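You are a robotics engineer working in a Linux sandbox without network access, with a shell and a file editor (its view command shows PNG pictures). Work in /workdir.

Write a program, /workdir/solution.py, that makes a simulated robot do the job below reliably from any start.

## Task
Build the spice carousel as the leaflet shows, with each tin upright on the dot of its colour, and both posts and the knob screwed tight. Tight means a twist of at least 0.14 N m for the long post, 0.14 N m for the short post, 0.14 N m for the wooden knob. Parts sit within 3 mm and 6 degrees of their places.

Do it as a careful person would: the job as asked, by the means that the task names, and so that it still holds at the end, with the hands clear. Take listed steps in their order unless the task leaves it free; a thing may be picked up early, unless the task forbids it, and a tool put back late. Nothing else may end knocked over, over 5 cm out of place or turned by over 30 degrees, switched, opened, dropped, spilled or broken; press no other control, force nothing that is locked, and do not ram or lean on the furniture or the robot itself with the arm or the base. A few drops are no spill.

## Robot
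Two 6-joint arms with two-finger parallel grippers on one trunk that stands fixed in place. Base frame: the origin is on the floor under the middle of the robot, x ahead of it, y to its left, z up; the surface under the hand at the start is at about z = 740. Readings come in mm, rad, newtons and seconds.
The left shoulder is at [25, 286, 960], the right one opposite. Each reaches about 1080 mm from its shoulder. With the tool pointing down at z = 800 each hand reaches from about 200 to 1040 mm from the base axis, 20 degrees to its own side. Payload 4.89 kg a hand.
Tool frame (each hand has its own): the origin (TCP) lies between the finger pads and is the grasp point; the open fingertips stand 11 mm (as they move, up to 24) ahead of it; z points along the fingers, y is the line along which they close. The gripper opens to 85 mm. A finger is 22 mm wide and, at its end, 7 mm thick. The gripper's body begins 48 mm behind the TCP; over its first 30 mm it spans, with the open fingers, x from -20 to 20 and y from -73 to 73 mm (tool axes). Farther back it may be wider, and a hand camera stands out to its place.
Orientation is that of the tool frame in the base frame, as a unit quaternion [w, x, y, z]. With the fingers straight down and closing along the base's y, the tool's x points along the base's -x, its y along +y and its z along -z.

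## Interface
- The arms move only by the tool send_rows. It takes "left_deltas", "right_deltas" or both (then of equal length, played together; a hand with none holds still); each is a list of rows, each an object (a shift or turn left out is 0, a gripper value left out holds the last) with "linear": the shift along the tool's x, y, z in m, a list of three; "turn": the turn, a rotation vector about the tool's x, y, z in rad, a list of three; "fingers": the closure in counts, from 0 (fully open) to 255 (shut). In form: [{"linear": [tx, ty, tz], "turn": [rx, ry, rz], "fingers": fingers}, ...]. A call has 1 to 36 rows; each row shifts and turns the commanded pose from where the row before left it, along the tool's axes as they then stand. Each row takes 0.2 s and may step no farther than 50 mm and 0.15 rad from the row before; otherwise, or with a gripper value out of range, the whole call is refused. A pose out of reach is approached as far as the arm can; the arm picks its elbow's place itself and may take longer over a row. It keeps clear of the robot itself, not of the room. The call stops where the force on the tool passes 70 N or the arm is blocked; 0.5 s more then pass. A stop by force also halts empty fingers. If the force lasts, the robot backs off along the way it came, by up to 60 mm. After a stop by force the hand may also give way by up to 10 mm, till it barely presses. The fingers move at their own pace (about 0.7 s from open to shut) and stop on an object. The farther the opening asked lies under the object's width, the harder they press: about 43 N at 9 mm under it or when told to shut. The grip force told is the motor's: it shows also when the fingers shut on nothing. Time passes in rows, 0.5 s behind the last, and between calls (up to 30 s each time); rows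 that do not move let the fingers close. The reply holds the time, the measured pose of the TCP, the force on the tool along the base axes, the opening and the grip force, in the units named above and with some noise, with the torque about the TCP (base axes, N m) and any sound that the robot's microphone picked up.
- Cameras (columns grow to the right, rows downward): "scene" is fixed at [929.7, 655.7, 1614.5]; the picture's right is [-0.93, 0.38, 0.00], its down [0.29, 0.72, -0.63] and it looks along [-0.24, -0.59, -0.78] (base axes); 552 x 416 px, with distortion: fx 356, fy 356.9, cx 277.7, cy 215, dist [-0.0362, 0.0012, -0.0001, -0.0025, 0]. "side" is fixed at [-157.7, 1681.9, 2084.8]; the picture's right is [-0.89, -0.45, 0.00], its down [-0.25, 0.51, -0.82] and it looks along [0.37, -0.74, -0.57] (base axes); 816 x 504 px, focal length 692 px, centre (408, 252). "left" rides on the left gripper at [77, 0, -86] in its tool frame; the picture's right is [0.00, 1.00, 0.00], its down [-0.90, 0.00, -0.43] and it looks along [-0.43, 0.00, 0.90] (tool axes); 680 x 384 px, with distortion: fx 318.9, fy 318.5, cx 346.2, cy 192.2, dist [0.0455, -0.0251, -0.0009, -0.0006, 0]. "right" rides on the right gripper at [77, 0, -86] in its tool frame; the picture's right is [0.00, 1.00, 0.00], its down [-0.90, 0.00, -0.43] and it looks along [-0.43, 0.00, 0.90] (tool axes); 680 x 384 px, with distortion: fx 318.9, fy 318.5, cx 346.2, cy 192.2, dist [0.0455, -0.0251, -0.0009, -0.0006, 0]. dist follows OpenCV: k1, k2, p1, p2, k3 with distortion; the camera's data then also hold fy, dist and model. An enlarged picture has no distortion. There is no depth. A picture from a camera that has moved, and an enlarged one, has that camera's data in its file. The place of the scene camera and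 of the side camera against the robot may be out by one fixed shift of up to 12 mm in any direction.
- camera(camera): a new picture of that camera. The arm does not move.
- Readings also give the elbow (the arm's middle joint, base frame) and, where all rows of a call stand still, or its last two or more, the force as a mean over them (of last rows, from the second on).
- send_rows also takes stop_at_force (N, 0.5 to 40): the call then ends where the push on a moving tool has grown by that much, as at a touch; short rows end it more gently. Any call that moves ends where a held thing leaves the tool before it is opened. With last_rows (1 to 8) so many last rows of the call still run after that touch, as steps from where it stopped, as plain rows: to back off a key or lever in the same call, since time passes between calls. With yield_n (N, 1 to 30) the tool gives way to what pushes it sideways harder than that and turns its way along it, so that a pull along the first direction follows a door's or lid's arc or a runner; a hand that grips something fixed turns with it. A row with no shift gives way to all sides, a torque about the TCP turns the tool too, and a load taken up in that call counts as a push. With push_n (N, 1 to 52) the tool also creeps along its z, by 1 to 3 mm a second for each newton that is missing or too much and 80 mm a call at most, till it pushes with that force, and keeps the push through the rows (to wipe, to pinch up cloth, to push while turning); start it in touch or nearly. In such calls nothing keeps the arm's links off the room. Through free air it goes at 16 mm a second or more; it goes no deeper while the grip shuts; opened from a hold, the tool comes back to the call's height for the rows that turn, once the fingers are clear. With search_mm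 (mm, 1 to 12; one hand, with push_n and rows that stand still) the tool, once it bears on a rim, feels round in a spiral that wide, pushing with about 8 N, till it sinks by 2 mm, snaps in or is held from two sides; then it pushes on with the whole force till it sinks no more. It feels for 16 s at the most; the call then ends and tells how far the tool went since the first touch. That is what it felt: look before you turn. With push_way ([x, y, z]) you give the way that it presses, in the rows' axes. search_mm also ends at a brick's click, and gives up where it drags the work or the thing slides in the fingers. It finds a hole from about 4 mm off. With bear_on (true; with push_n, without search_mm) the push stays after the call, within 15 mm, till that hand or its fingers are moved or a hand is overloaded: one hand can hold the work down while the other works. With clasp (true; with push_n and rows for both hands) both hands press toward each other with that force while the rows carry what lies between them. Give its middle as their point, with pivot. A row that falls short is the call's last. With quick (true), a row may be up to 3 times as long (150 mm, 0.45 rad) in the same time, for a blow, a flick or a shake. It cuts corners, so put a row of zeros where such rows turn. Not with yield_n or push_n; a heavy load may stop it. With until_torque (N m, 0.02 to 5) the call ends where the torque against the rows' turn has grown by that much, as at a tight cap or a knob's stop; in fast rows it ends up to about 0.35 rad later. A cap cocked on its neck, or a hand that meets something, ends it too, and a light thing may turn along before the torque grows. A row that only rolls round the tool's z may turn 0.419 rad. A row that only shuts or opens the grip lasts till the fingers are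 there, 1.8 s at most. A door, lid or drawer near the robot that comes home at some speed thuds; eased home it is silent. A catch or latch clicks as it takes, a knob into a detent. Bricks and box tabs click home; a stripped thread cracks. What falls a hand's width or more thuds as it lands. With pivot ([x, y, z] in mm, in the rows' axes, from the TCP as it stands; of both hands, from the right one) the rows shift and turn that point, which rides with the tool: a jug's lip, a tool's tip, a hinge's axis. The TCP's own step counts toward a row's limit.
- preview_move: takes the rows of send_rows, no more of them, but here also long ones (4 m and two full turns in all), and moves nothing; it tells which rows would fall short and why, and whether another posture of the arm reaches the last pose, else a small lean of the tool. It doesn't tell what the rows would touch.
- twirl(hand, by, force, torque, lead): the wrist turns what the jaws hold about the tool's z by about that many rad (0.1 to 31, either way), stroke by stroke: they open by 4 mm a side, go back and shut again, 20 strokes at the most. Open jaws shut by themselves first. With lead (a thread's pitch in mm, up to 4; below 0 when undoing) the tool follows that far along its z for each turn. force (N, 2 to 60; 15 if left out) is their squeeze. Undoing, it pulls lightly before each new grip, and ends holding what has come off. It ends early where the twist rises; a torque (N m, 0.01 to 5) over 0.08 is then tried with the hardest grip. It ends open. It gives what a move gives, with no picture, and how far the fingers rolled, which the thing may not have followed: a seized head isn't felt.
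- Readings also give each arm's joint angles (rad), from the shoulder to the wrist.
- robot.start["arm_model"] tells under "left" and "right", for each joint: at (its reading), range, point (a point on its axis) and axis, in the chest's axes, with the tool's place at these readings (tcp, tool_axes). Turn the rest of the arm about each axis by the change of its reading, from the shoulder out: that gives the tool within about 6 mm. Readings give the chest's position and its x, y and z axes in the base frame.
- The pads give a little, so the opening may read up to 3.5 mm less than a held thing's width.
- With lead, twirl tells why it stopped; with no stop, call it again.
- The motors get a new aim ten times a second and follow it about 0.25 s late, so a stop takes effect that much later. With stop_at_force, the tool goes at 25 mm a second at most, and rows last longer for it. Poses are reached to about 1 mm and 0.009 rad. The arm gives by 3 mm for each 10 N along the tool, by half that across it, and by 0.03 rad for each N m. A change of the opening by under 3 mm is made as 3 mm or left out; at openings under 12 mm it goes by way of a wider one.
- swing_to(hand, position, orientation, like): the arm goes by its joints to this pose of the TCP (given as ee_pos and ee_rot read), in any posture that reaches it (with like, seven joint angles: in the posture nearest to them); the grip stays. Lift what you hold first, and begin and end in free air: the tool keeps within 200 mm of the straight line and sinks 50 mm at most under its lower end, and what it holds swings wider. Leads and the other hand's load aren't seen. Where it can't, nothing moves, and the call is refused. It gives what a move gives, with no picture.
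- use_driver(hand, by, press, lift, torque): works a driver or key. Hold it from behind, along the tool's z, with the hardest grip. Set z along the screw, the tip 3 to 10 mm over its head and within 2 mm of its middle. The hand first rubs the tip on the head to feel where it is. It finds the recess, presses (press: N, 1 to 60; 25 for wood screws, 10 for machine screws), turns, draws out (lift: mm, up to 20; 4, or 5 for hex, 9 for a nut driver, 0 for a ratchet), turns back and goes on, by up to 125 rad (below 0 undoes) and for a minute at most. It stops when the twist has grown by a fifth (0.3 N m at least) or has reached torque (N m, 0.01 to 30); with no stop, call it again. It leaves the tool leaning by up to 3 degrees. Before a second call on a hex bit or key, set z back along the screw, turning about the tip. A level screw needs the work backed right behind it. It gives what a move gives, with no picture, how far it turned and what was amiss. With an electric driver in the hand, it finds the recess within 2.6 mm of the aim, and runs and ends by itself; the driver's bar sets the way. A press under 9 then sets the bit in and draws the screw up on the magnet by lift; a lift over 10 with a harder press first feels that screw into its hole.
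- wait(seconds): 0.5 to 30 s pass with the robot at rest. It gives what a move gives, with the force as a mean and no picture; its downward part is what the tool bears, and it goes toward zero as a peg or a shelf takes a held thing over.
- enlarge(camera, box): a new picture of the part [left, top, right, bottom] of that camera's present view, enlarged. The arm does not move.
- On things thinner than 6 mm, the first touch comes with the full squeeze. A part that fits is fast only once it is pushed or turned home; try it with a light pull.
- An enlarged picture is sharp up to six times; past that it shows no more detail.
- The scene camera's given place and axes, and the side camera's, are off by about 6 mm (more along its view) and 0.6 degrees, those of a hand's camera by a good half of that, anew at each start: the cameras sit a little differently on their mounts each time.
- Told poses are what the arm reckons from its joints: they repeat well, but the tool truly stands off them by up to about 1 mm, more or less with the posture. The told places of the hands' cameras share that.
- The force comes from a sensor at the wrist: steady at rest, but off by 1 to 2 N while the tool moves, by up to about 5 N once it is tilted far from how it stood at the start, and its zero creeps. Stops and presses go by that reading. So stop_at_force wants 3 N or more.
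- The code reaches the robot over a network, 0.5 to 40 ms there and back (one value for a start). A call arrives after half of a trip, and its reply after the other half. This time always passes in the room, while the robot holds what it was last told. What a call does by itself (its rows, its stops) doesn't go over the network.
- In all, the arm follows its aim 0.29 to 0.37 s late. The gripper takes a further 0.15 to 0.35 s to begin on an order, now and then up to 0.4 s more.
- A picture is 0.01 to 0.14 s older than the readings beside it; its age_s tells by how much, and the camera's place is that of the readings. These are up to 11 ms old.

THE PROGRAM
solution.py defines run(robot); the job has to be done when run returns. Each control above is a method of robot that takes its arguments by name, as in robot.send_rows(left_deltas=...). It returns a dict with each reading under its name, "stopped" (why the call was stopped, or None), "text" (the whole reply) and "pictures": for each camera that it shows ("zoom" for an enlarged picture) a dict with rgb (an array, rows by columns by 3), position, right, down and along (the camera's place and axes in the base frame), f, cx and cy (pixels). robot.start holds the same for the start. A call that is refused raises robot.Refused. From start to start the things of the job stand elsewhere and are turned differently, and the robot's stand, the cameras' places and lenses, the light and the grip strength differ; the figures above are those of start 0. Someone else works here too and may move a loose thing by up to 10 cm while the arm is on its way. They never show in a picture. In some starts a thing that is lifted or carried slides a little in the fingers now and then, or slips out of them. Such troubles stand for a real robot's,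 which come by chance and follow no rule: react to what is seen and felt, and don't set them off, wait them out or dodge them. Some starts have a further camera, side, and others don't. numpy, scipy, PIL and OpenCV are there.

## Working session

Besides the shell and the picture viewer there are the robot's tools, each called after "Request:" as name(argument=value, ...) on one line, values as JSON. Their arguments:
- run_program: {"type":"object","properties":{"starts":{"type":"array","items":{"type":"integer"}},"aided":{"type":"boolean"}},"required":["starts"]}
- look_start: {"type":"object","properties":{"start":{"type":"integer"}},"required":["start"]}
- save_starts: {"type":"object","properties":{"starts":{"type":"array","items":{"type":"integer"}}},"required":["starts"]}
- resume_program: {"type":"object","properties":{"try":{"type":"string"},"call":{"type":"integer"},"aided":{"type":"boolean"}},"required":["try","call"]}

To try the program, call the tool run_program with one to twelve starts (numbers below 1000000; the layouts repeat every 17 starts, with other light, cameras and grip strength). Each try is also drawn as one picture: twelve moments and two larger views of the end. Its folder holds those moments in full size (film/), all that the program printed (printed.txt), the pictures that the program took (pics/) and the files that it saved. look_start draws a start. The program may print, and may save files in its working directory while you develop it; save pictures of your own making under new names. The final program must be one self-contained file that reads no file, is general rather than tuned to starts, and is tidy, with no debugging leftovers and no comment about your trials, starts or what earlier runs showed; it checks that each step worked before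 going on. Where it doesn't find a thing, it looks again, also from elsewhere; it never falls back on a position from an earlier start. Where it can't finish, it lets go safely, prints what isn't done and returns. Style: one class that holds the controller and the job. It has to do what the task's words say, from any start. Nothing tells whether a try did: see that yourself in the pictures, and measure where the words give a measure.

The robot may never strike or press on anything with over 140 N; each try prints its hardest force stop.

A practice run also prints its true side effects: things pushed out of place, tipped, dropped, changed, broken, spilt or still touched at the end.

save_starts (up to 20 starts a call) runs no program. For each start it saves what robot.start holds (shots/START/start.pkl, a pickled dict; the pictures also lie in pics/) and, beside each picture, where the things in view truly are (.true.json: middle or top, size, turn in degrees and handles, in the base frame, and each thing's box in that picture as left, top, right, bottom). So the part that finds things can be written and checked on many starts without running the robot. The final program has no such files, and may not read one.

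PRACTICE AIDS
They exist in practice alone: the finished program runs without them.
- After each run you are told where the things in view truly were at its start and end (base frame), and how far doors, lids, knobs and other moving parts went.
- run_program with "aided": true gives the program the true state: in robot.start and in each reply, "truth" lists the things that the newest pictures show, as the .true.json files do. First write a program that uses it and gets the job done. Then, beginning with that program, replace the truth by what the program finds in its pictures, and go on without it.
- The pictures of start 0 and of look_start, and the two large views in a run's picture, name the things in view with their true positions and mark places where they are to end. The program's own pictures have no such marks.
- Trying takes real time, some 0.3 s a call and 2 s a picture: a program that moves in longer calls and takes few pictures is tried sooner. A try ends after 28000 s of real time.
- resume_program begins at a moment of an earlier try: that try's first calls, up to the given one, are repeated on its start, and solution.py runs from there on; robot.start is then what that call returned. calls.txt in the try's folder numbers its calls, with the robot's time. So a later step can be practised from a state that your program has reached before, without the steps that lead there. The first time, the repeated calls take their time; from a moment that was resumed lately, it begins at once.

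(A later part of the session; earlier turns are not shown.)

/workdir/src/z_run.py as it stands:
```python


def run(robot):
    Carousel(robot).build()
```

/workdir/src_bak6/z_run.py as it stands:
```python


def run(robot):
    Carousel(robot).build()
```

```bash
cd /workdir; ls; wc -l solution.py src/*
```

```text
_all.py
alltruth.txt
build.py
c_detect_old.txt
crops.py
dev.py
devruns
dims.py
dump.py
ed.py
lib0.py
lint.py
m1.png
m2.png
m_beige.png
m_grey.png
m_red.png
mont.py
offs.py
pics
runs
shots
solution.py
src
src_bak6
start0
summ.sh
sv
t1.py
t10.py
t11.py
t12.py
t13.py
t14.py
t15.py
t16.py
t17.py
t18.py
t19.py
t2.py
t20.py
t21.py
t22.py
t23.py
t24.py
t25.py
t26.py
t27.py
t28.py
t3.py
t4.py
t5.py
t6.py
t7.py
t8.py
t9.py
  1734 solution.py
   307 src/a_geom.py
   229 src/b_vision.py
   238 src/c_detect.py
   149 src/d_arm.py
   160 src/m_move.py
   269 src/n_see.py
    87 src/o_plan.py
   310 src/p_job.py
     4 src/z_run.py
  3487 total
```

```bash
cd /workdir; cat devruns/base.py devruns/r3.py; cat build.py; cat summ.sh; nproc; free -m
```

```text
import pickle, time, os, sys, traceback
np.set_printoptions(precision=2, suppress=True, linewidth=200)
def pack(c, v):
    return dict(rgb=v.rgb.astype(np.uint8), told=v.told, f=v.f, centre=v.centre, tool=v.tool, width=v.width, white=v.white,
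                hand='left' if v.mount is c.mounts['left'] else 'right')
def plain(c, o):
    if isinstance(o, Record):
        if hasattr(o, 'rgb'): return pack(c, o)
        return {k: plain(c, v) for k, v in vars(o).items() if k not in ('mate', 'views')}
    if isinstance(o, (list, tuple)): return [plain(c, v) for v in o]
    if isinstance(o, dict): return {k: plain(c, v) for k, v in o.items()}
    return o
class Counter:
    def __init__(self, robot): self.r, self.n, self.start, self.Refused = robot, 0, robot.start, robot.Refused
    def __getattr__(self, k):
        def f(**a):
            self.n += 1
            return getattr(self.r, k)(**a)
        return f
def diff(a, b, axes=np.eye(3)):
    return '%s %.1fdeg' % (((middle(Record(kind=a.kind, pose=b)) - middle(a)) @ axes).round(1), np.degrees(angle(a.pose[:3, 2], b[:3, 2])))
class Dev(Carousel):
    k = 0
    keep = ('inspect', 'load', 'mate', 'hover', 'verify', 'label')
    def say(self, *a): print('[%d %.0fs]' % (self.robot.n, self.now['t']), *a, file=open('log.txt', 'a'), flush=True)
    def note(self, what, **d):
        D = Record(**d); self.k += 1; hand = d.get('hand')
        if what == 'plan': self.say('plan', D.part.name, D.move.hand, (D.move.grip.lean, D.move.grip.width, round(D.move.grip.cost, 1)), 'direct' if D.move.direct else D.move.goal[:3, 3], 'cost %.1f open %.0f room %.1f' % (D.move.cost, D.move.take.opening, D.move.take.room))
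        elif what == 'inspect': self.say(' inspect', D.part.name, diff(D.part, D.best.pose), 'score %.2f' % D.best.score, 'at', middle(D.best), 'az %.3f' % D.best.pose[2, 2])
        elif what == 'hover':
            t = Record(kind=D.part.kind, pose=D.part.pose); fit([t], D.views, (2, 1.5, 1, .7, .5), (2, 2, .3, .002, .002, .002), others=[p for p in self.parts if p is not D.part])
            self.say(' hover %.2f' % agreement([D.part], D.views, self.parts, 1.5), diff(D.part, t.pose))
        elif what == 'closed': self.say(' closed w %.1f grip %.0f' % (self.width(hand), self.now[hand + '_grip_force']), 'F', self.now[hand + '_ft_force'])
        elif what == 'load': self.say(' load', *['%s s%.2f |' % (diff(D.part, t.pose, D.tool[:3, :3]), t.score) for t in D.tries])
        elif what == 'mate': self.say(' mate', D.part.name, (D.part.pose - D.before)[:3, 3], 'yaw %.1f' % np.degrees(rotvec(D.part.pose[:3, :3] @ D.before[:3, :3].T)[2]), 'score %.2f' % D.score, 'at', D.part.pose[:3, 3])
        elif what == 'found':
            if D.found: self.say(' found', *['%s %.2f %s %.2f;' % (p.name, p.score, middle(p).round(), p.pose[2, 2]) for p in D.found])
        elif what == 'verify': self.say(' verify', D.part.name, 'moved', diff(D.part, D.before), 'off seat', (D.part.pose - D.seat)[:3, 3], 'tilt %.1f' % np.degrees(angle(D.part.pose[:3, 2], Z)), 'score %.2f' % D.score)
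        elif what == 'label': self.say(' label', D.side)
        elif what == 'stayed': pass
        elif 'tool' in d: self.say(' ' + what, (self.tool(hand) - D.tool)[:3, 3], 'F', self.now[hand + '_ft_force'], 'T', self.now[hand + '_torque'], 'w', self.width(hand), (self.now['stopped'] or '')[:90])
        else: self.say(what, d)
        if what in self.keep:
            pickle.dump(plain(self, dict(d, what=what, mounts=self.mounts, parts=self.parts, fixtures=self.fixtures)), open('n%03d_%s.pkl' % (self.k, what), 'wb'))
    def save(self, tag):
        idx = lambda p: None if p is None else [q is p for q in self.parts].index(True)
        st = dict(parts=[dict(plain(self, p), mate=idx(getattr(p, 'mate', None))) for p in self.parts], built=[idx(p) for p in self.built], fixtures=plain(self, self.fixtures),
                  mounts=self.mounts, offsets=self.offsets, arms=plain(self, self.arms), lenses=plain(self, self.lenses), tours=self.tours, unread=self.unread, busy=self.busy, n=self.robot.n, k=self.k,
                  load=self.load and dict(vars(self.load), part=idx(self.load.part)))
        pickle.dump(st, open('state_%s.pkl' % tag, 'wb')); self.say('saved', tag)
    def persist(self, i):
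        super().persist(i); self.save(str(i + 1))
        if self.setbacks > 12: raise Trouble('too many setbacks')
    @classmethod
    def restore(cls, robot, f):
        st = pickle.load(open(f, 'rb')); c = cls.__new__(cls); c.robot, c.now = Counter(robot), dict(robot.start); c.robot.n = st['n']; c.k = st['k']
        c.parts = [Record(**p) for p in st['parts']]
        for p in c.parts: p.mate = None if p.mate is None else c.parts[p.mate]
        c.built = [c.parts[i] for i in st['built']]; c.fixtures = [Record(**p) for p in st['fixtures']]; c.mounts = st['mounts']; c.offsets = st['offsets']
        c.arms = {h: Record(**a) for h, a in st['arms'].items()}; c.level = 740.; c.tours = st['tours']; c.unread = st['unread']; c.busy = st['busy']; c.setbacks = 0; c.failures = []
        c.lenses = {h: Record(**l, mount=c.mounts[h], size=np.array(l['rgb'].shape[1::-1])) for h, l in st['lenses'].items()}
        c.load = st['load'] and Record(**dict(st['load'], part=c.parts[st['load']['part']]))
        return c
def run(robot):
    c = Dev(Counter(robot)); t = time.time()
    try: c.build()
    except Exception: c.say(traceback.format_exc())
    c.say('done', len(c.built), time.time() - t, time.process_time())
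import glob,sys
# build.py [devfile]  -> solution.py
s=''.join(open(f).read() for f in sorted(glob.glob('/workdir/src/[a-y]_*.py')))
s+=''.join(open(f).read() for f in sys.argv[1:]) if len(sys.argv)>1 else open('/workdir/src/z_run.py').read()
if len(sys.argv)==1: s=''.join(l for l in s.splitlines(True) if not l.strip().startswith('self.note(') and not l.rstrip().endswith('# dev'))
compile(s,'solution.py','exec')
open('/workdir/solution.py','w').write(s)
#!/bin/bash
# summ.sh NNN : troubles of each try
for d in runs/$1_*; do s=${d##*start}; echo "== $d layout $((s%17)): $(tail -1 $d/printed.txt | cut -c1-110)"; grep -E "trouble|Error|done|search" $d/log.txt | sed "s/{'why': //" | cut -c1-${2:-130}; done
2
               total        used        free      shared  buff/cache   available
Mem:            3984         308        3735          13         127        3675
Swap:              0           0           0
```

```bash
cd /workdir; cat src/p_job.py
```

```text
    # Handling

    def glide(self, hand, goal, step, **options):
        """Moves a tool in a straight line and tells why that was stopped, if it was."""
        return self.send(hand, leg(self.arms[hand], self.tool(hand), goal, step), still=2, **options)

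    def rise(self, hand, by):
        """Lifts a hand straight up, unless something holds it back."""
        tool = self.tool(hand)
        return self.glide(hand, self.climb(hand, tool, tool[2, 3] + by)[-1], 5, stop_at_force=25)

    def grasps(self, hand, width):
        return abs(self.width(hand) + 1.5 - width) < 3.5

    def reach_for(self, hand, part, take):
        """Brings the open fingers down round a part, after a last look at it."""
        self.set_fingers(hand, take.opening)
        self.travel(hand, shifted(take.tool, 35 * Z))
        view = self.picture(hand, middle(part), extent(part.kind))
        self.note('hover', part=part, views=[view])
        if agreement([part], [view], self.parts, 1.5) < 0.3:
            raise Trouble(f'the {title(part.name)} has been moved', part)
        if self.glide(hand, take.tool, 3, stop_at_force=5):
            self.failures.append(take.tool)
            raise Trouble(f'the fingers met something at the {title(part.name)}', part)
        self.settle(hand, take.tool)

    def pick(self, part, move):
        """Takes a part and lifts it clear."""
        hand, width = move.hand, move.grip.width
        self.reach_for(hand, part, move.take)
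        self.set_fingers(hand, width - SQUEEZE)
        self.note('closed', hand=hand)
        part.seen_by = None
        if not self.grasps(hand, width):
            self.set_fingers(hand, move.take.opening)
            self.failures.append(move.take.tool)
            raise Trouble(f'the fingers did not close on the {title(part.name)}', part)
        held = centred(part.kind, np.linalg.inv(self.tool(hand)) @ part.pose)
        self.load = Record(part=part, hand=hand, width=width, pose=held, origin=part.pose)
        self.rise(hand, 35)
        if not self.grasps(hand, width):
            raise Trouble(f'the {title(part.name)} has slipped out of the fingers')

    def measure_load(self):
        """Measures how the part sits in the fingers."""
        load = self.load
        hand, part, tool = load.hand, load.part, self.tool(load.hand)
        part.pose = tool @ load.pose
        if not self.grasps(hand, load.width):
            raise Trouble(f'the {title(part.name)} has slipped out of the fingers')
        view = self.picture(hand, middle(part), extent(part.kind))
        x, y, z = tool[:3, :3].T
        slid = variations(part, lattice(x, z, (14, 18), 1.5), np.outer(np.arange(-5, 6) * 0.05, y))
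        tries = [Record(kind=part.kind, pose=part.pose)]
        tries += peaks(part.kind, slid, likeness(part.kind, [view], slid, 1), 8, 3, 0.995)
        leeway = (2, 0.6, 2, 0.004, 0.05, 0.004 if is_round(part.kind) else 0.05)
        for attempt in tries:
            fit([attempt], [view], (2, 1.5, 1, 0.7, 0.5), leeway, tool[:3, :3])
            attempt.score = agreement([attempt], [view], (), 0.5)
        best = max(tries, key=lambda attempt: attempt.score + 0.05 * (attempt is tries[0]))
        self.note('load', part=part, tries=[tries[0], best], views=[view], tool=tool)
        part.pose, load.pose = best.pose, np.linalg.inv(tool) @ best.pose

    def way_down(self, goal, lift):
        """How the held part is set down at a goal."""
        load = self.load
        return self.leaving(load.hand, load.part, Record(pose=np.linalg.inv(load.pose), width=load.width), goal, lift)

    def carry_over(self, goal, lift):
        """Carries the held part over a goal; gives the tool pose that sets it there and the opening that lets it go."""
        load, way = self.load, self.way_down(goal, lift)
        if np.isinf(way.cost):
            raise Trouble(f'the {title(load.part.name)} cannot be set down as it is held')
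        self.travel(load.hand, shifted(way.tool, lift * Z))
        aim = way.tool @ load.pose
        self.measure_load()
        return aim @ np.linalg.inv(load.pose), way.opening

    def let_go(self, opening, lift):
        """Opens the fingers and lifts the hand off the part."""
        load, self.load = self.load, None
        load.part.pose = self.tool(load.hand) @ load.pose
        self.set_fingers(load.hand, opening)
        self.rise(load.hand, lift)

    def set_down(self, goal):
        """Sets the held part down on the table or a board."""
        hand = self.load.hand
        tool, opening = self.carry_over(goal, 30)
        if self.glide(hand, shifted(tool, 7 * Z), 3, stop_at_force=5):
            raise Trouble(f'there is something under the {title(self.load.part.name)}')
        self.glide(hand, shifted(tool, -6 * Z), 1, stop_at_force=4)
        self.note('down', hand=hand, tool=tool)
        self.let_go(opening, 35)

    def recheck(self, mate):
        """Makes sure that the mate has stayed. A carrier blocks its own hand's view, so the other hand looks then."""
        hand, poses, before = self.load.hand, [part.pose for part in self.built], mate.pose
        own, other = is_round(self.load.part.kind), HANDS[1 - HANDS.index(hand)]
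        view = self.picture(hand) if own else self.picture(other, middle(mate), extent(mate.kind))
        score = self.measure_mate(mate, [view], *(((2, 1.5, 1, 0.7), 1) if own else ((4, 3, 2, 1.5), 2)))
        self.note('mate', part=mate, before=before, score=score, views=[view])
        if score < 0.35 or np.linalg.norm((mate.pose - before)[:2, 3]) > 6:
            raise Trouble(f'the {mate.kind} has been moved')
        for part, pose in zip(self.built, [] if own else poses):
            part.pose = pose

    def insert(self, tool, depth):
        """Lowers the held part till it bears with the tool within a depth of its goal; if it sticks, it feels round."""
        hand, name, above, force = self.load.hand, title(self.load.part.name), np.inf, 5
        for _ in range(9):
            stopped = self.glide(hand, shifted(tool, -9 * Z), 1.5, stop_at_force=force)
            self.note('insert', hand=hand, tool=tool)
            if not stopped or not self.grasps(hand, self.load.width):
                raise Trouble(f'the {name} found nothing to rest on')
            before, above, force = above, self.tool(hand)[2, 3] - tool[2, 3], 8
            if above < depth:
                return
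            if above > before - 1.5:
                here = self.tool(hand)
                self.send(hand, here[None], still=4, push_n=10, search_mm=4, push_way=(-here[2, :3]).tolist())
                self.note('search', hand=hand, tool=tool)
                tool, above, force = shifted(tool, (self.tool(hand) - tool)[:3, 3] * [1, 1, 0]), np.inf, 5
        raise Trouble(f'the {name} does not go home')

    def twirl(self, hand, kind):
        """Runs what is between the fingers down its thread."""
        left = 2 * np.pi * (SCREWED[kind] + 0.75)
        for _ in range(5):
            self.call('twirl', hand=hand, by=min(left, 30), lead=THREAD.pitch, force=15, torque=0.06)
            left -= self.now['fingers rolled']
            self.note('twirl', rolled=self.now['fingers rolled'], why=self.now['stopped'], f=self.now[hand + '_ft_force'])
            if self.now['stopped'] or left < 0.5:
                return

    def fit_part(self, mate, height):
        """Brings the held part to its seat."""
        hand, part = self.load.hand, self.load.part
        seat, lift = seat_of(part.name, mate, height), HOLDS[part.kind].entry + 14
        tool, opening = self.carry_over(seat, lift)
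        axis, base = self.load.pose[:3, 2:].T
        if part.kind in SCREWED and (abs(axis[0]) > 0.045 or abs(base[0] - base[2] * axis[0] / axis[2]) > 2):
            raise Trouble(f'the {part.name} has slid askew in the fingers')
        self.recheck(mate)
        tool = shifted(tool, (seat_of(part.name, mate, height) - seat)[:3, 3])
        self.glide(hand, shifted(tool, (lift - 8) * Z), 4)
        self.settle(hand, shifted(tool, (lift - 8) * Z))
        self.insert(tool, 2.5 + thread_length(part.kind))
        if part.kind in SCREWED:
            self.twirl(hand, part.kind)
        self.let_go(opening, lift)
        part.pose, part.mate, part.seen_by, part.sure = levelled(part), mate, hand, False
        self.built.append(part)

    def wrench(self, hand, count):
        """The force on a tool at rest and the torque about the vertical, as the mean of so many readings."""
        readings = [dict(self.call('wait', seconds=0.5)) for _ in range(count)]
        return np.mean([[*now[hand + '_mean force'], now[hand + '_torque'][2]] for now in readings], 0)

    def tighten(self, part):
        """Turns a screwed part in small steps, giving way to side forces, till its twist is well over what is asked."""
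        hand = part.seen_by
        takes = [(self.taking(hand, part, grip, part.pose), grip) for grip in grips(part.kind) if grip.lean == 0]
        take, grip = min(takes, key=lambda pair: pair[0].cost + pair[1].cost)
        if np.isinf(take.cost):
            raise Trouble(f'the {hand} hand cannot reach the {part.name}')
        self.reach_for(hand, part, take)
        for _ in range(3):
            zero, felt = self.wrench(hand, 5), [np.zeros(4)]
            self.set_fingers(hand, grip.width - SQUEEZE)
            tight = False
            while len(felt) < 26 and not tight:
                tool = self.tool(hand)
                turned = about(frame(np.eye(3), tool[:3, 3]), -0.03) @ tool
                self.send(hand, shifted(turned, 0.08 * felt[-1][:3])[None], still=1)
                felt.append(self.wrench(hand, 2) - zero)
                tight = felt[-1][3] + felt[-2][3] > 2 * THREAD.aim or felt[-1][3] > 1.4 * THREAD.aim
            self.note('twists', t=np.round(felt, 2)[:, 3], force=np.linalg.norm(np.array(felt)[:, :3], axis=1).max().round(1))
            tight = tight or np.mean(felt[-6:], 0)[3] > THREAD.least
            if not tight:
                self.twirl(hand, part.kind)
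            self.set_fingers(hand, take.opening)
            if tight:
                print(f'The {part.name} is tight at {np.mean(felt[-2:], 0)[3]:.2f} N m.')
                self.rise(hand, 35)
                return
            self.glide(hand, take.tool, 10)
        raise Trouble(f'the {part.name} does not come tight')

    # The job

    def check_mate(self, hand, mate):
        """Measures the foot or a carrier from close by."""
        near = self.close_views(hand, mate)
        before = mate.pose  # dev
        self.find_mate(mate, near, 9)
        score = self.measure_mate(mate, near, (3, 2, 1.5, 1, 0.7, 0.5))
        self.note('mate', part=mate, before=before, score=score, views=near)
        if score < 0.35:
            raise Trouble(f'the {mate.kind} is not where it was')
        mate.seen_by = hand
        return near

    def verify(self, part, height):
        """Makes sure that a part sits in its place."""
        nearer = min(HANDS, key=lambda hand: np.linalg.norm(self.arms[hand].base - middle(part)))
        hand = part.seen_by = part.seen_by or nearer
        near = self.check_mate(hand, part.mate) if is_round(part.kind) else self.close_views(hand, part)
        seat = seat_of(part.name, part.mate, height)
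        before = part.pose  # dev
        fit([part], near, (3, 2, 1.5, 1, 0.7, 0.5), (2, 2, 3, 0.02, 0.02, 0.05), others=self.parts)
        score, off = agreement([part], near, self.parts, 0.7), (part.pose - seat)[:3, 3]
        self.note('verify', part=part, before=before, score=score, seat=seat, views=near)
        seated = np.hypot(*off[:2]) < 6 and abs(off[2]) < 5 + thread_length(part.kind)
        if score < 0.3 or not seated or angle(part.pose[:3, 2], Z) > 0.1:
            self.built = without(self.built, part)
            raise Trouble(f'the {title(part.name)} does not sit in its place')
        part.pose, part.sure = part.pose if part.kind == 'tin' else levelled(part), True

    def bring(self, name, mate, height):
        """Brings a part to its seat, by way of free spots if need be."""
        loose = [part for part in self.loose_parts() if part.name == name]
        if not loose:
            raise Trouble(f'the {title(name)} is not in sight')
        part = min(loose, key=lambda part: np.linalg.norm(middle(part) - middle(mate)))
        moves = 0
        for _ in range(14):
            move = self.plan(part, seat_of(name, mate, height), moves)
            self.note('plan', part=part, move=move)
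            if move.direct and mate.seen_by != move.hand:
                self.check_mate(move.hand, mate)
            if part.seen_by != move.hand:
                self.inspect(move.hand, part)
                continue
            self.pick(part, move)
            if move.direct:
                return self.fit_part(mate, height)
            self.set_down(move.goal)
            moves += 1
        raise Trouble(f'the {title(name)} could not be brought to its place')

    def do_step(self, number):
        """Does what is left of one of the leaflet's steps."""
        name, mate, height = STEPS[number]
        if len(self.built) < number + 2:
            self.bring(name, next(part for part in self.built if part.name == mate), height)
        self.verify(self.built[-1], height)
        if name in SCREWED:
            self.tighten(self.built[-1])

    def free_hands(self):
        """Sets down what a hand still holds, and lifts the hand clear."""
        load = self.load
        if load and not self.grasps(load.hand, load.width):
            self.parts = without(self.parts, load.part)
            self.load = load = None
        if self.busy:
            self.rise(self.busy, 70)
        if load:
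            self.measure_load()
            goals = [pose for _, pose in self.rests(load.part)[:12]] + [load.origin]
            goals = [goal for goal in goals if np.isfinite(self.way_down(goal, 30).cost)]
            if not goals:
                raise Trouble(f'there is no free spot for the {title(load.part.name)}')
            self.set_down(goals[self.setbacks % 2 % len(goals)])

    def persist(self, number):
        """Does a step; after trouble it frees the hands, finds everything anew and tries again."""
        self.failures = []
        for attempt in range(7):
            try:
                if attempt or not self.built:
                    self.free_hands()
                    self.survey()
                return self.do_step(number)
            except Trouble as trouble:
                why, *lost = trouble.args
                self.note('trouble', why=why)
                print(f'Setback with the {title(STEPS[number][0])}: {why}.')
                self.setbacks += 1
                self.parts = without(self.parts, *without(lost, *self.built))
        raise Trouble(why)

    def withdraw(self):
        """Lets go of anything that is still held, on whatever is below it if need be, and draws both hands back."""
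        with suppress(Trouble):
            self.free_hands()
        with suppress(Trouble):
            if self.load:
                hand, tool = self.load.hand, self.tool(self.load.hand)
                self.glide(hand, shifted(tool, (self.level - tool[2, 3]) * Z), 5, stop_at_force=4)
                self.let_go(self.load.width + 10, 60)
        for hand in HANDS:
            with suppress(Trouble):
                self.park(hand)

    def build(self):
        """Follows the leaflet and tells how far it got."""
        done = 0
        try:
            while done < len(STEPS):
                self.persist(done)
                done += 1
            print('The carousel is built, and both posts and the knob are tight.')
        except Trouble as trouble:
            print(f'Stopped: {trouble.args[0]}. Not done:', ', '.join(title(step[0]) for step in STEPS[done:]))
        finally:
            self.withdraw()
```

```bash
cd /workdir; python build.py devruns/base.py devruns/r3.py
```

```text
(no output)
```

Request:
run_program(starts=[158,162,163,164,165,167,169,172])

```text
start 158: the program ran to its end; ended at 2392 s after 1129 calls; force stops 0; side effects: none; picture: runs/025_start158/film.png
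truly, at the start (base frame, mm): carousel foot middle [757.0, 42.0, 775.0], turned 10.0 degrees; bearing ring middle [850.0, 256.0, 755.0], turned -150.0 degrees; red spice tin middle [549.0, -230.0, 775.0], turned -50.0 degrees; yellow spice tin middle [658.0, -119.0, 784.0], turned -90.0 degrees; green spice tin middle [806.0, -119.0, 784.0], turned -90.0 degrees; blue spice tin middle [658.0, -267.0, 784.0], turned -90.0 degrees; orange spice tin middle [738.0, -294.0, 784.0], turned -10.0 degrees; purple spice tin middle [810.0, -234.0, 784.0], turned 164.0 degrees; white spice tin middle [738.0, -436.0, 762.0], turned 176.0 degrees; large carrier middle [910.0, 459.0, 762.0], turned 3.0 degrees; bearing ring middle [614.0, 494.0, 755.0], turned 86.0 degrees; pink spice tin middle [899.0, -446.0, 762.0], turned 169.0 degrees; teal spice tin middle [729.0, -96.0, 784.0], turned -168.0 degrees; brown spice tin middle [540.0, -359.0, 775.0], turned 136.0 degrees; grey spice tin middle [732.0, -193.0, 784.0], turned -90.0 degrees; beige spice tin middle [822.0, -335.0, 784.0], turned -161.0 degrees
truly, at the end (base frame, mm): carousel foot middle [757.0, 42.0, 775.0], turned 10.0 degrees; bearing ring middle [757.0, 41.0, 764.0], turned -175.0 degrees; red spice tin middle [717.0, -23.0, 809.0], turned -78.0 degrees; yellow spice tin middle [782.0, -28.0, 809.0], turned -45.0 degrees; green spice tin middle [827.0, 17.0, 809.0], turned 66.0 degrees; blue spice tin middle [821.0, 82.0, 809.0], turned -91.0 degrees; orange spice tin middle [765.0, 116.0, 809.0], turned 36.0 degrees; purple spice tin middle [703.0, 94.0, 809.0], turned -101.0 degrees; white spice tin middle [683.0, 33.0, 809.0], turned -57.0 degrees; large carrier middle [757.0, 41.0, 783.0], turned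 -32.0 degrees; bearing ring middle [757.0, 41.0, 886.0], turned 49.0 degrees; pink spice tin middle [811.0, 24.0, 931.0], turned 50.0 degrees; teal spice tin middle [791.0, 86.0, 931.0], turned 157.0 degrees; brown spice tin middle [726.0, 87.0, 931.0], turned -117.0 degrees; grey spice tin middle [706.0, 25.0, 931.0], turned -108.0 degrees; beige spice tin middle [757.0, -13.0, 931.0], turned -84.0 degrees
Setback with the ring: the ring has been moved.
The long post is tight at 0.20 N m.
Setback with the green tin: the right hand did not arrive: stopped in row 8 (right hand): the held thing left the tool; the commanded pose is now the measured one.
The short post is tight at 0.20 N m.
The knob is tight at 0.21 N m.
The carousel is built, and both posts and the knob are tight.

start 162: the program ran to its end; ended at 2216 s after 1003 calls; force stops 0; side effects: none; picture: runs/025_start162/film.png
truly, at the start (base frame, mm): carousel foot middle [663.0, 153.0, 775.0], turned 155.0 degrees; bearing ring middle [814.0, 361.0, 755.0], turned -104.0 degrees; red spice tin middle [608.0, -93.0, 784.0], turned -90.0 degrees; yellow spice tin middle [608.0, -19.0, 784.0], turned -90.0 degrees; green spice tin middle [756.0, -19.0, 784.0], turned -90.0 degrees; blue spice tin middle [517.0, -37.0, 775.0], turned 129.0 degrees; orange spice tin middle [676.0, -169.0, 784.0], turned -70.0 degrees; purple spice tin middle [852.0, -337.0, 762.0], turned 5.0 degrees; white spice tin middle [679.0, -69.0, 784.0], turned 139.0 degrees; large carrier middle [786.0, 528.0, 762.0], turned -90.0 degrees; bearing ring middle [401.0, 448.0, 746.0], turned -40.0 degrees; pink spice tin middle [757.0, -92.0, 784.0], turned -159.0 degrees; teal spice tin middle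 [691.0, 9.0, 784.0], turned 7.0 degrees; brown spice tin middle [499.0, -239.0, 762.0], turned -80.0 degrees; grey spice tin middle [607.0, -354.0, 762.0], turned -177.0 degrees; beige spice tin middle [773.0, -233.0, 784.0], turned -150.0 degrees
truly, at the end (base frame, mm): carousel foot middle [661.0, 153.0, 775.0], turned 155.0 degrees; bearing ring middle [661.0, 154.0, 764.0], turned -118.0 degrees; red spice tin middle [596.0, 189.0, 809.0], turned 162.0 degrees; yellow spice tin middle [592.0, 125.0, 809.0], turned -162.0 degrees; green spice tin middle [640.0, 82.0, 809.0], turned 0.0 degrees; blue spice tin middle [704.0, 92.0, 809.0], turned -179.0 degrees; orange spice tin middle [737.0, 148.0, 809.0], turned -125.0 degrees; purple spice tin middle [713.0, 209.0, 809.0], turned -28.0 degrees; white spice tin middle [650.0, 228.0, 809.0], turned 168.0 degrees; large carrier middle [661.0, 153.0, 783.0], turned -120.0 degrees; bearing ring middle [661.0, 153.0, 886.0], turned -76.0 degrees; pink spice tin middle [606.0, 162.0, 931.0], turned -6.0 degrees; teal spice tin middle [637.0, 105.0, 931.0], turned -30.0 degrees; brown spice tin middle [700.0, 116.0, 931.0], turned 99.0 degrees; grey spice tin middle [709.0, 179.0, 931.0], turned -161.0 degrees; beige spice tin middle [653.0, 209.0, 931.0], turned -69.0 degrees
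The long post is tight at 0.21 N m.
The short post is tight at 0.22 N m.
The knob is tight at 0.20 N m.
The carousel is built, and both posts and the knob are tight.

start 163: the program ran to its end; ended at 2153 s after 1009 calls; force stops 0; side effects: none; picture: runs/025_start163/film.png
truly, at the start (base frame, mm): carousel foot middle [656.0, 112.0, 775.0], turned -3.0 degrees; bearing ring middle [838.0, 305.0, 755.0], turned -90.0 degrees; red spice tin middle [611.0, -223.0, 784.0], turned -9.0 degrees; yellow spice tin middle [608.0, -69.0, 784.0], turned -90.0 degrees; green spice tin middle [745.0, -62.0, 784.0], turned -75.0 degrees; blue spice tin middle [505.0, -122.0, 775.0], turned 25.0 degrees; orange spice tin middle [793.0, -216.0, 784.0], turned -81.0 degrees; purple spice tin middle [821.0, -142.0, 784.0], turned 88.0 degrees; white spice tin middle [709.0, -392.0, 762.0], turned 3.0 degrees; large carrier middle [868.0, 480.0, 762.0], turned 0.0 degrees; bearing ring middle [503.0, 410.0, 746.0], turned -1.0 degrees; pink spice tin middle [682.0, -217.0, 784.0], turned -90.0 degrees; teal spice tin middle [682.0, -69.0, 784.0], turned -90.0 degrees; brown spice tin middle [603.0, -154.0, 784.0], turned 170.0 degrees; grey spice tin middle [682.0, -143.0, 784.0], turned -90.0 degrees; beige spice tin middle [784.0, -298.0, 784.0], turned -159.0 degrees
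truly, at the end (base frame, mm): carousel foot middle [656.0, 112.0, 775.0], turned -3.0 degrees; bearing ring middle [656.0, 112.0, 764.0], turned -109.0 degrees; red spice tin middle [615.0, 48.0, 809.0], turned -81.0 degrees; yellow spice tin middle [680.0, 43.0, 809.0], turned -63.0 degrees; green spice tin middle [726.0, 89.0, 809.0], turned 24.0 degrees; blue spice tin middle [720.0, 152.0, 809.0], turned -2.0 degrees; orange spice tin middle [664.0, 188.0, 809.0], turned -73.0 degrees; purple spice tin middle [602.0, 166.0, 809.0], turned 151.0 degrees; white spice tin middle [582.0, 103.0, 809.0], turned 133.0 degrees; large carrier middle [656.0, 112.0, 783.0], turned -32.0 degrees; bearing ring middle [656.0, 112.0, 886.0], turned -36.0 degrees; pink spice tin middle [604.0, 129.0, 931.0], turned -116.0 degrees; teal spice tin middle [624.0, 69.0, 931.0], turned -80.0 degrees; brown spice tin middle [687.0, 69.0, 931.0], turned -99.0 degrees; grey spice tin middle [708.0, 130.0, 931.0], turned -148.0 degrees; beige spice tin middle [656.0, 168.0, 931.0], turned -85.0 degrees
The long post is tight at 0.21 N m.
The short post is tight at 0.21 N m.
The knob is tight at 0.21 N m.
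The carousel is built, and both posts and the knob are tight.

start 164: the program ran to its end; ended at 2233 s after 1038 calls; force stops 0; side effects: none; picture: runs/025_start164/film.png
truly, at the start (base frame, mm): carousel foot middle [686.0, 147.0, 775.0], turned 83.0 degrees; bearing ring middle [784.0, 332.0, 755.0], turned 28.0 degrees; red spice tin middle [451.0, -146.0, 775.0], turned 149.0 degrees; yellow spice tin middle [608.0, -19.0, 784.0], turned -90.0 degrees; green spice tin middle [756.0, -19.0, 784.0], turned -90.0 degrees; blue spice tin middle [618.0, -217.0, 784.0], turned -160.0 degrees; orange spice tin middle [804.0, -163.0, 784.0], turned -177.0 degrees; purple spice tin middle [756.0, -93.0, 784.0], turned -90.0 degrees; white spice tin middle [682.0, -241.0, 784.0], turned -90.0 degrees; large carrier middle [783.0, 525.0, 762.0], turned -90.0 degrees; bearing ring middle [464.0, 533.0, 746.0], turned 151.0 degrees; pink spice tin middle [682.0, -167.0, 784.0], turned -90.0 degrees; teal spice tin middle [682.0, -19.0, 784.0], turned -90.0 degrees; brown spice tin middle [474.0, -65.0, 775.0], turned 55.0 degrees; grey spice tin middle [663.0, -94.0, 784.0], turned 163.0 degrees; beige spice tin middle [804.0, -350.0, 762.0], turned -5.0 degrees
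truly, at the end (base frame, mm): carousel foot middle [686.0, 148.0, 775.0], turned 83.0 degrees; bearing ring middle [687.0, 147.0, 764.0], turned 18.0 degrees; red spice tin middle [620.0, 184.0, 809.0], turned -67.0 degrees; yellow spice tin middle [618.0, 117.0, 809.0], turned -82.0 degrees; green spice tin middle [667.0, 76.0, 809.0], turned -27.0 degrees; blue spice tin middle [731.0, 86.0, 809.0], turned 116.0 degrees; orange spice tin middle [761.0, 145.0, 809.0], turned -26.0 degrees; purple spice tin middle [736.0, 204.0, 809.0], turned -19.0 degrees; white spice tin middle [673.0, 222.0, 809.0], turned 26.0 degrees; large carrier middle [686.0, 147.0, 783.0], turned -118.0 degrees; bearing ring middle [686.0, 147.0, 886.0], turned 96.0 degrees; pink spice tin middle [639.0, 174.0, 931.0], turned -126.0 degrees; teal spice tin middle [647.0, 111.0, 931.0], turned -127.0 degrees; brown spice tin middle [710.0, 97.0, 931.0], turned 1.0 degrees; grey spice tin middle [742.0, 155.0, 931.0], turned -153.0 degrees; beige spice tin middle [697.0, 203.0, 931.0], turned 158.0 degrees
The long post is tight at 0.21 N m.
The short post is tight at 0.20 N m.
The knob is tight at 0.20 N m.
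The carousel is built, and both posts and the knob are tight.

start 165: the program ran to its end; ended at 2465 s after 1135 calls; force stops 0; side effects: none; picture: runs/025_start165/film.png
truly, at the start (base frame, mm): carousel foot middle [703.0, 69.0, 775.0], turned 87.0 degrees; bearing ring middle [786.0, 209.0, 755.0], turned -64.0 degrees; red spice tin middle [459.0, -189.0, 775.0], turned 14.0 degrees; yellow spice tin middle [524.0, -116.0, 784.0], turned 134.0 degrees; green spice tin middle [706.0, -119.0, 784.0], turned -90.0 degrees; blue spice tin middle [558.0, -267.0, 784.0], turned -90.0 degrees; orange spice tin middle [786.0, -184.0, 784.0], turned -77.0 degrees; purple spice tin middle [706.0, -193.0, 784.0], turned -90.0 degrees; white spice tin middle [680.0, -447.0, 762.0], turned 3.0 degrees; large carrier middle [736.0, 428.0, 762.0], turned -90.0 degrees; bearing ring middle [528.0, 474.0, 755.0], turned 54.0 degrees; pink spice tin middle [494.0, -443.0, 762.0], turned -24.0 degrees; teal spice tin middle [630.0, -108.0, 784.0], turned 173.0 degrees; brown spice tin middle [390.0, -274.0, 775.0], turned 82.0 degrees; grey spice tin middle [632.0, -193.0, 784.0], turned -90.0 degrees; beige spice tin middle [696.0, -333.0, 784.0], turned 85.0 degrees
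truly, at the end (base frame, mm): carousel foot middle [703.0, 70.0, 775.0], turned 87.0 degrees; bearing ring middle [703.0, 70.0, 764.0], turned -73.0 degrees; red spice tin middle [638.0, 108.0, 809.0], turned 41.0 degrees; yellow spice tin middle [634.0, 42.0, 809.0], turned 99.0 degrees; green spice tin middle [681.0, -1.0, 809.0], turned -81.0 degrees; blue spice tin middle [745.0, 9.0, 809.0], turned -10.0 degrees; orange spice tin middle [777.0, 64.0, 809.0], turned -130.0 degrees; purple spice tin middle [754.0, 124.0, 809.0], turned -125.0 degrees; white spice tin middle [692.0, 144.0, 809.0], turned -56.0 degrees; large carrier middle [703.0, 70.0, 783.0], turned -120.0 degrees; bearing ring middle [702.0, 70.0, 886.0], turned 7.0 degrees; pink spice tin middle [652.0, 88.0, 931.0], turned 97.0 degrees; teal spice tin middle [670.0, 27.0, 931.0], turned -126.0 degrees; brown spice tin middle [733.0, 24.0, 931.0], turned 34.0 degrees; grey spice tin middle [756.0, 86.0, 931.0], turned -63.0 degrees; beige spice tin middle [705.0, 126.0, 931.0], turned 155.0 degrees
The long post is tight at 0.21 N m.
The short post is tight at 0.21 N m.
The knob is tight at 0.22 N m.
The carousel is built, and both posts and the knob are tight.

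start 167: the program ran to its end; ended at 2726 s after 1280 calls; force stops 0; side effects: none; picture: runs/025_start167/film.png
truly, at the start (base frame, mm): carousel foot middle [697.0, 149.0, 775.0], turned 154.0 degrees; bearing ring middle [818.0, 296.0, 755.0], turned -90.0 degrees; red spice tin middle [514.0, -87.0, 762.0], turned 94.0 degrees; yellow spice tin middle [608.0, -19.0, 784.0], turned -90.0 degrees; green spice tin middle [762.0, -48.0, 784.0], turned 1.0 degrees; blue spice tin middle [608.0, -188.0, 784.0], turned -31.0 degrees; orange spice tin middle [787.0, -171.0, 784.0], turned 96.0 degrees; purple spice tin middle [860.0, -86.0, 784.0], turned -168.0 degrees; white spice tin middle [627.0, -351.0, 762.0], turned -5.0 degrees; large carrier middle [770.0, 515.0, 762.0], turned -91.0 degrees; bearing ring middle [583.0, 587.0, 755.0], turned 74.0 degrees; pink spice tin middle [682.0, -167.0, 784.0], turned -90.0 degrees; teal spice tin middle [682.0, -19.0, 784.0], turned -90.0 degrees; brown spice tin middle [451.0, -123.0, 775.0], turned 41.0 degrees; grey spice tin middle [666.0, -84.0, 784.0], turned 0.0 degrees; beige spice tin middle [756.0, -241.0, 784.0], turned -90.0 degrees
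truly, at the end (base frame, mm): carousel foot middle [697.0, 149.0, 775.0], turned 153.0 degrees; bearing ring middle [698.0, 149.0, 764.0], turned -100.0 degrees; red spice tin middle [634.0, 190.0, 809.0], turned 63.0 degrees; yellow spice tin middle [627.0, 124.0, 809.0], turned -82.0 degrees; green spice tin middle [673.0, 79.0, 809.0], turned 55.0 degrees; blue spice tin middle [737.0, 85.0, 809.0], turned -105.0 degrees; orange spice tin middle [771.0, 142.0, 809.0], turned -92.0 degrees; purple spice tin middle [751.0, 203.0, 809.0], turned -179.0 degrees; white spice tin middle [689.0, 223.0, 809.0], turned 53.0 degrees; large carrier middle [697.0, 149.0, 783.0], turned -122.0 degrees; bearing ring middle [697.0, 149.0, 886.0], turned 27.0 degrees; pink spice tin middle [645.0, 163.0, 931.0], turned -108.0 degrees; teal spice tin middle [668.0, 104.0, 931.0], turned -99.0 degrees; brown spice tin middle [733.0, 106.0, 931.0], turned 13.0 degrees; grey spice tin middle [749.0, 170.0, 931.0], turned 81.0 degrees; beige spice tin middle [693.0, 205.0, 931.0], turned -2.0 degrees
The long post is tight at 0.20 N m.
Setback with the purple tin: the left hand did not arrive: stopped in row 15 (left hand): the held thing left the tool; the commanded pose is now the measured one.
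The short post is tight at 0.29 N m.
The knob is tight at 0.22 N m.
The carousel is built, and both posts and the knob are tight.

start 169: the program ran to its end; ended at 2127 s after 990 calls; force stops 0; side effects: none; picture: runs/025_start169/film.png
truly, at the start (base frame, mm): carousel foot middle [595.0, 50.0, 775.0], turned 52.0 degrees; bearing ring middle [788.0, 46.0, 746.0], turned 97.0 degrees; red spice tin middle [378.0, -274.0, 775.0], turned -149.0 degrees; yellow spice tin middle [531.0, -116.0, 784.0], turned 92.0 degrees; green spice tin middle [706.0, -119.0, 784.0], turned -90.0 degrees; blue spice tin middle [346.0, -161.0, 775.0], turned 39.0 degrees; orange spice tin middle [551.0, -448.0, 762.0], turned 177.0 degrees; purple spice tin middle [706.0, -193.0, 784.0], turned -90.0 degrees; white spice tin middle [807.0, -439.0, 762.0], turned -176.0 degrees; large carrier middle [819.0, 452.0, 762.0], turned -167.0 degrees; bearing ring middle [614.0, 486.0, 755.0], turned 170.0 degrees; pink spice tin middle [632.0, -267.0, 784.0], turned -90.0 degrees; teal spice tin middle [632.0, -119.0, 784.0], turned -90.0 degrees; brown spice tin middle [558.0, -292.0, 784.0], turned 13.0 degrees; grey spice tin middle [632.0, -193.0, 784.0], turned -90.0 degrees; beige spice tin middle [628.0, -437.0, 762.0], turned 178.0 degrees
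truly, at the end (base frame, mm): carousel foot middle [595.0, 50.0, 775.0], turned 52.0 degrees; bearing ring middle [595.0, 50.0, 764.0], turned 97.0 degrees; red spice tin middle [632.0, 116.0, 809.0], turned -150.0 degrees; yellow spice tin middle [566.0, 121.0, 809.0], turned 146.0 degrees; green spice tin middle [523.0, 70.0, 809.0], turned -162.0 degrees; blue spice tin middle [535.0, 7.0, 809.0], turned 21.0 degrees; orange spice tin middle [592.0, -24.0, 809.0], turned 0.0 degrees; purple spice tin middle [651.0, 2.0, 809.0], turned 54.0 degrees; white spice tin middle [668.0, 64.0, 809.0], turned 119.0 degrees; large carrier middle [595.0, 51.0, 783.0], turned 151.0 degrees; bearing ring middle [595.0, 50.0, 886.0], turned 125.0 degrees; pink spice tin middle [547.0, 76.0, 931.0], turned -117.0 degrees; teal spice tin middle [556.0, 13.0, 931.0], turned -54.0 degrees; brown spice tin middle [619.0, 2.0, 931.0], turned 101.0 degrees; grey spice tin middle [650.0, 59.0, 931.0], turned -161.0 degrees; beige spice tin middle [604.0, 103.0, 931.0], turned -127.0 degrees
The long post is tight at 0.22 N m.
The short post is tight at 0.20 N m.
The knob is tight at 0.21 N m.
The carousel is built, and both posts and the knob are tight.

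start 172: the program ran to its end; ended at 2971 s after 1461 calls; force stops 0; side effects: none; picture: runs/025_start172/film.png
truly, at the start (base frame, mm): carousel foot middle [756.0, 120.0, 775.0], turned -105.0 degrees; bearing ring middle [874.0, 282.0, 755.0], turned 176.0 degrees; red spice tin middle [692.0, -270.0, 784.0], turned 16.0 degrees; yellow spice tin middle [708.0, -69.0, 784.0], turned -90.0 degrees; green spice tin middle [856.0, -69.0, 784.0], turned -90.0 degrees; blue spice tin middle [589.0, -135.0, 775.0], turned 24.0 degrees; orange spice tin middle [856.0, -217.0, 784.0], turned -90.0 degrees; purple spice tin middle [856.0, -143.0, 784.0], turned -90.0 degrees; white spice tin middle [751.0, -395.0, 762.0], turned -3.0 degrees; large carrier middle [965.0, 471.0, 762.0], turned 169.0 degrees; bearing ring middle [633.0, 536.0, 752.0], turned -158.0 degrees; pink spice tin middle [782.0, -217.0, 784.0], turned -90.0 degrees; teal spice tin middle [782.0, -69.0, 784.0], turned -90.0 degrees; brown spice tin middle [550.0, -283.0, 775.0], turned 56.0 degrees; grey spice tin middle [782.0, -143.0, 784.0], turned -90.0 degrees; beige spice tin middle [875.0, -300.0, 784.0], turned 141.0 degrees
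truly, at the end (base frame, mm): carousel foot middle [756.0, 120.0, 775.0], turned -105.0 degrees; bearing ring middle [756.0, 120.0, 764.0], turned 166.0 degrees; red spice tin middle [795.0, 186.0, 809.0], turned 6.0 degrees; yellow spice tin middle [729.0, 192.0, 809.0], turned 9.0 degrees; green spice tin middle [685.0, 143.0, 809.0], turned -163.0 degrees; blue spice tin middle [694.0, 78.0, 809.0], turned -6.0 degrees; orange spice tin middle [750.0, 46.0, 809.0], turned -19.0 degrees; purple spice tin middle [810.0, 69.0, 809.0], turned -36.0 degrees; white spice tin middle [832.0, 130.0, 809.0], turned 135.0 degrees; large carrier middle [756.0, 120.0, 783.0], turned 149.0 degrees; bearing ring middle [756.0, 120.0, 886.0], turned -176.0 degrees; pink spice tin middle [703.0, 128.0, 931.0], turned -10.0 degrees; teal spice tin middle [732.0, 72.0, 931.0], turned -72.0 degrees; brown spice tin middle [795.0, 80.0, 931.0], turned 38.0 degrees; grey spice tin middle [806.0, 145.0, 931.0], turned -142.0 degrees; beige spice tin middle [748.0, 174.0, 931.0], turned -139.0 degrees
Setback with the long post: the long post has slipped out of the fingers.
The long post is tight at 0.22 N m.
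The short post is tight at 0.20 N m.
Setback with the pink tin: the right hand did not arrive: stopped in row 23 (right hand): the held thing left the tool; the commanded pose is now the measured one.
Setback with the pink tin: the pink tin has slipped out of the fingers.
The knob is tight at 0.21 N m.
The carousel is built, and both posts and the knob are tight.
```

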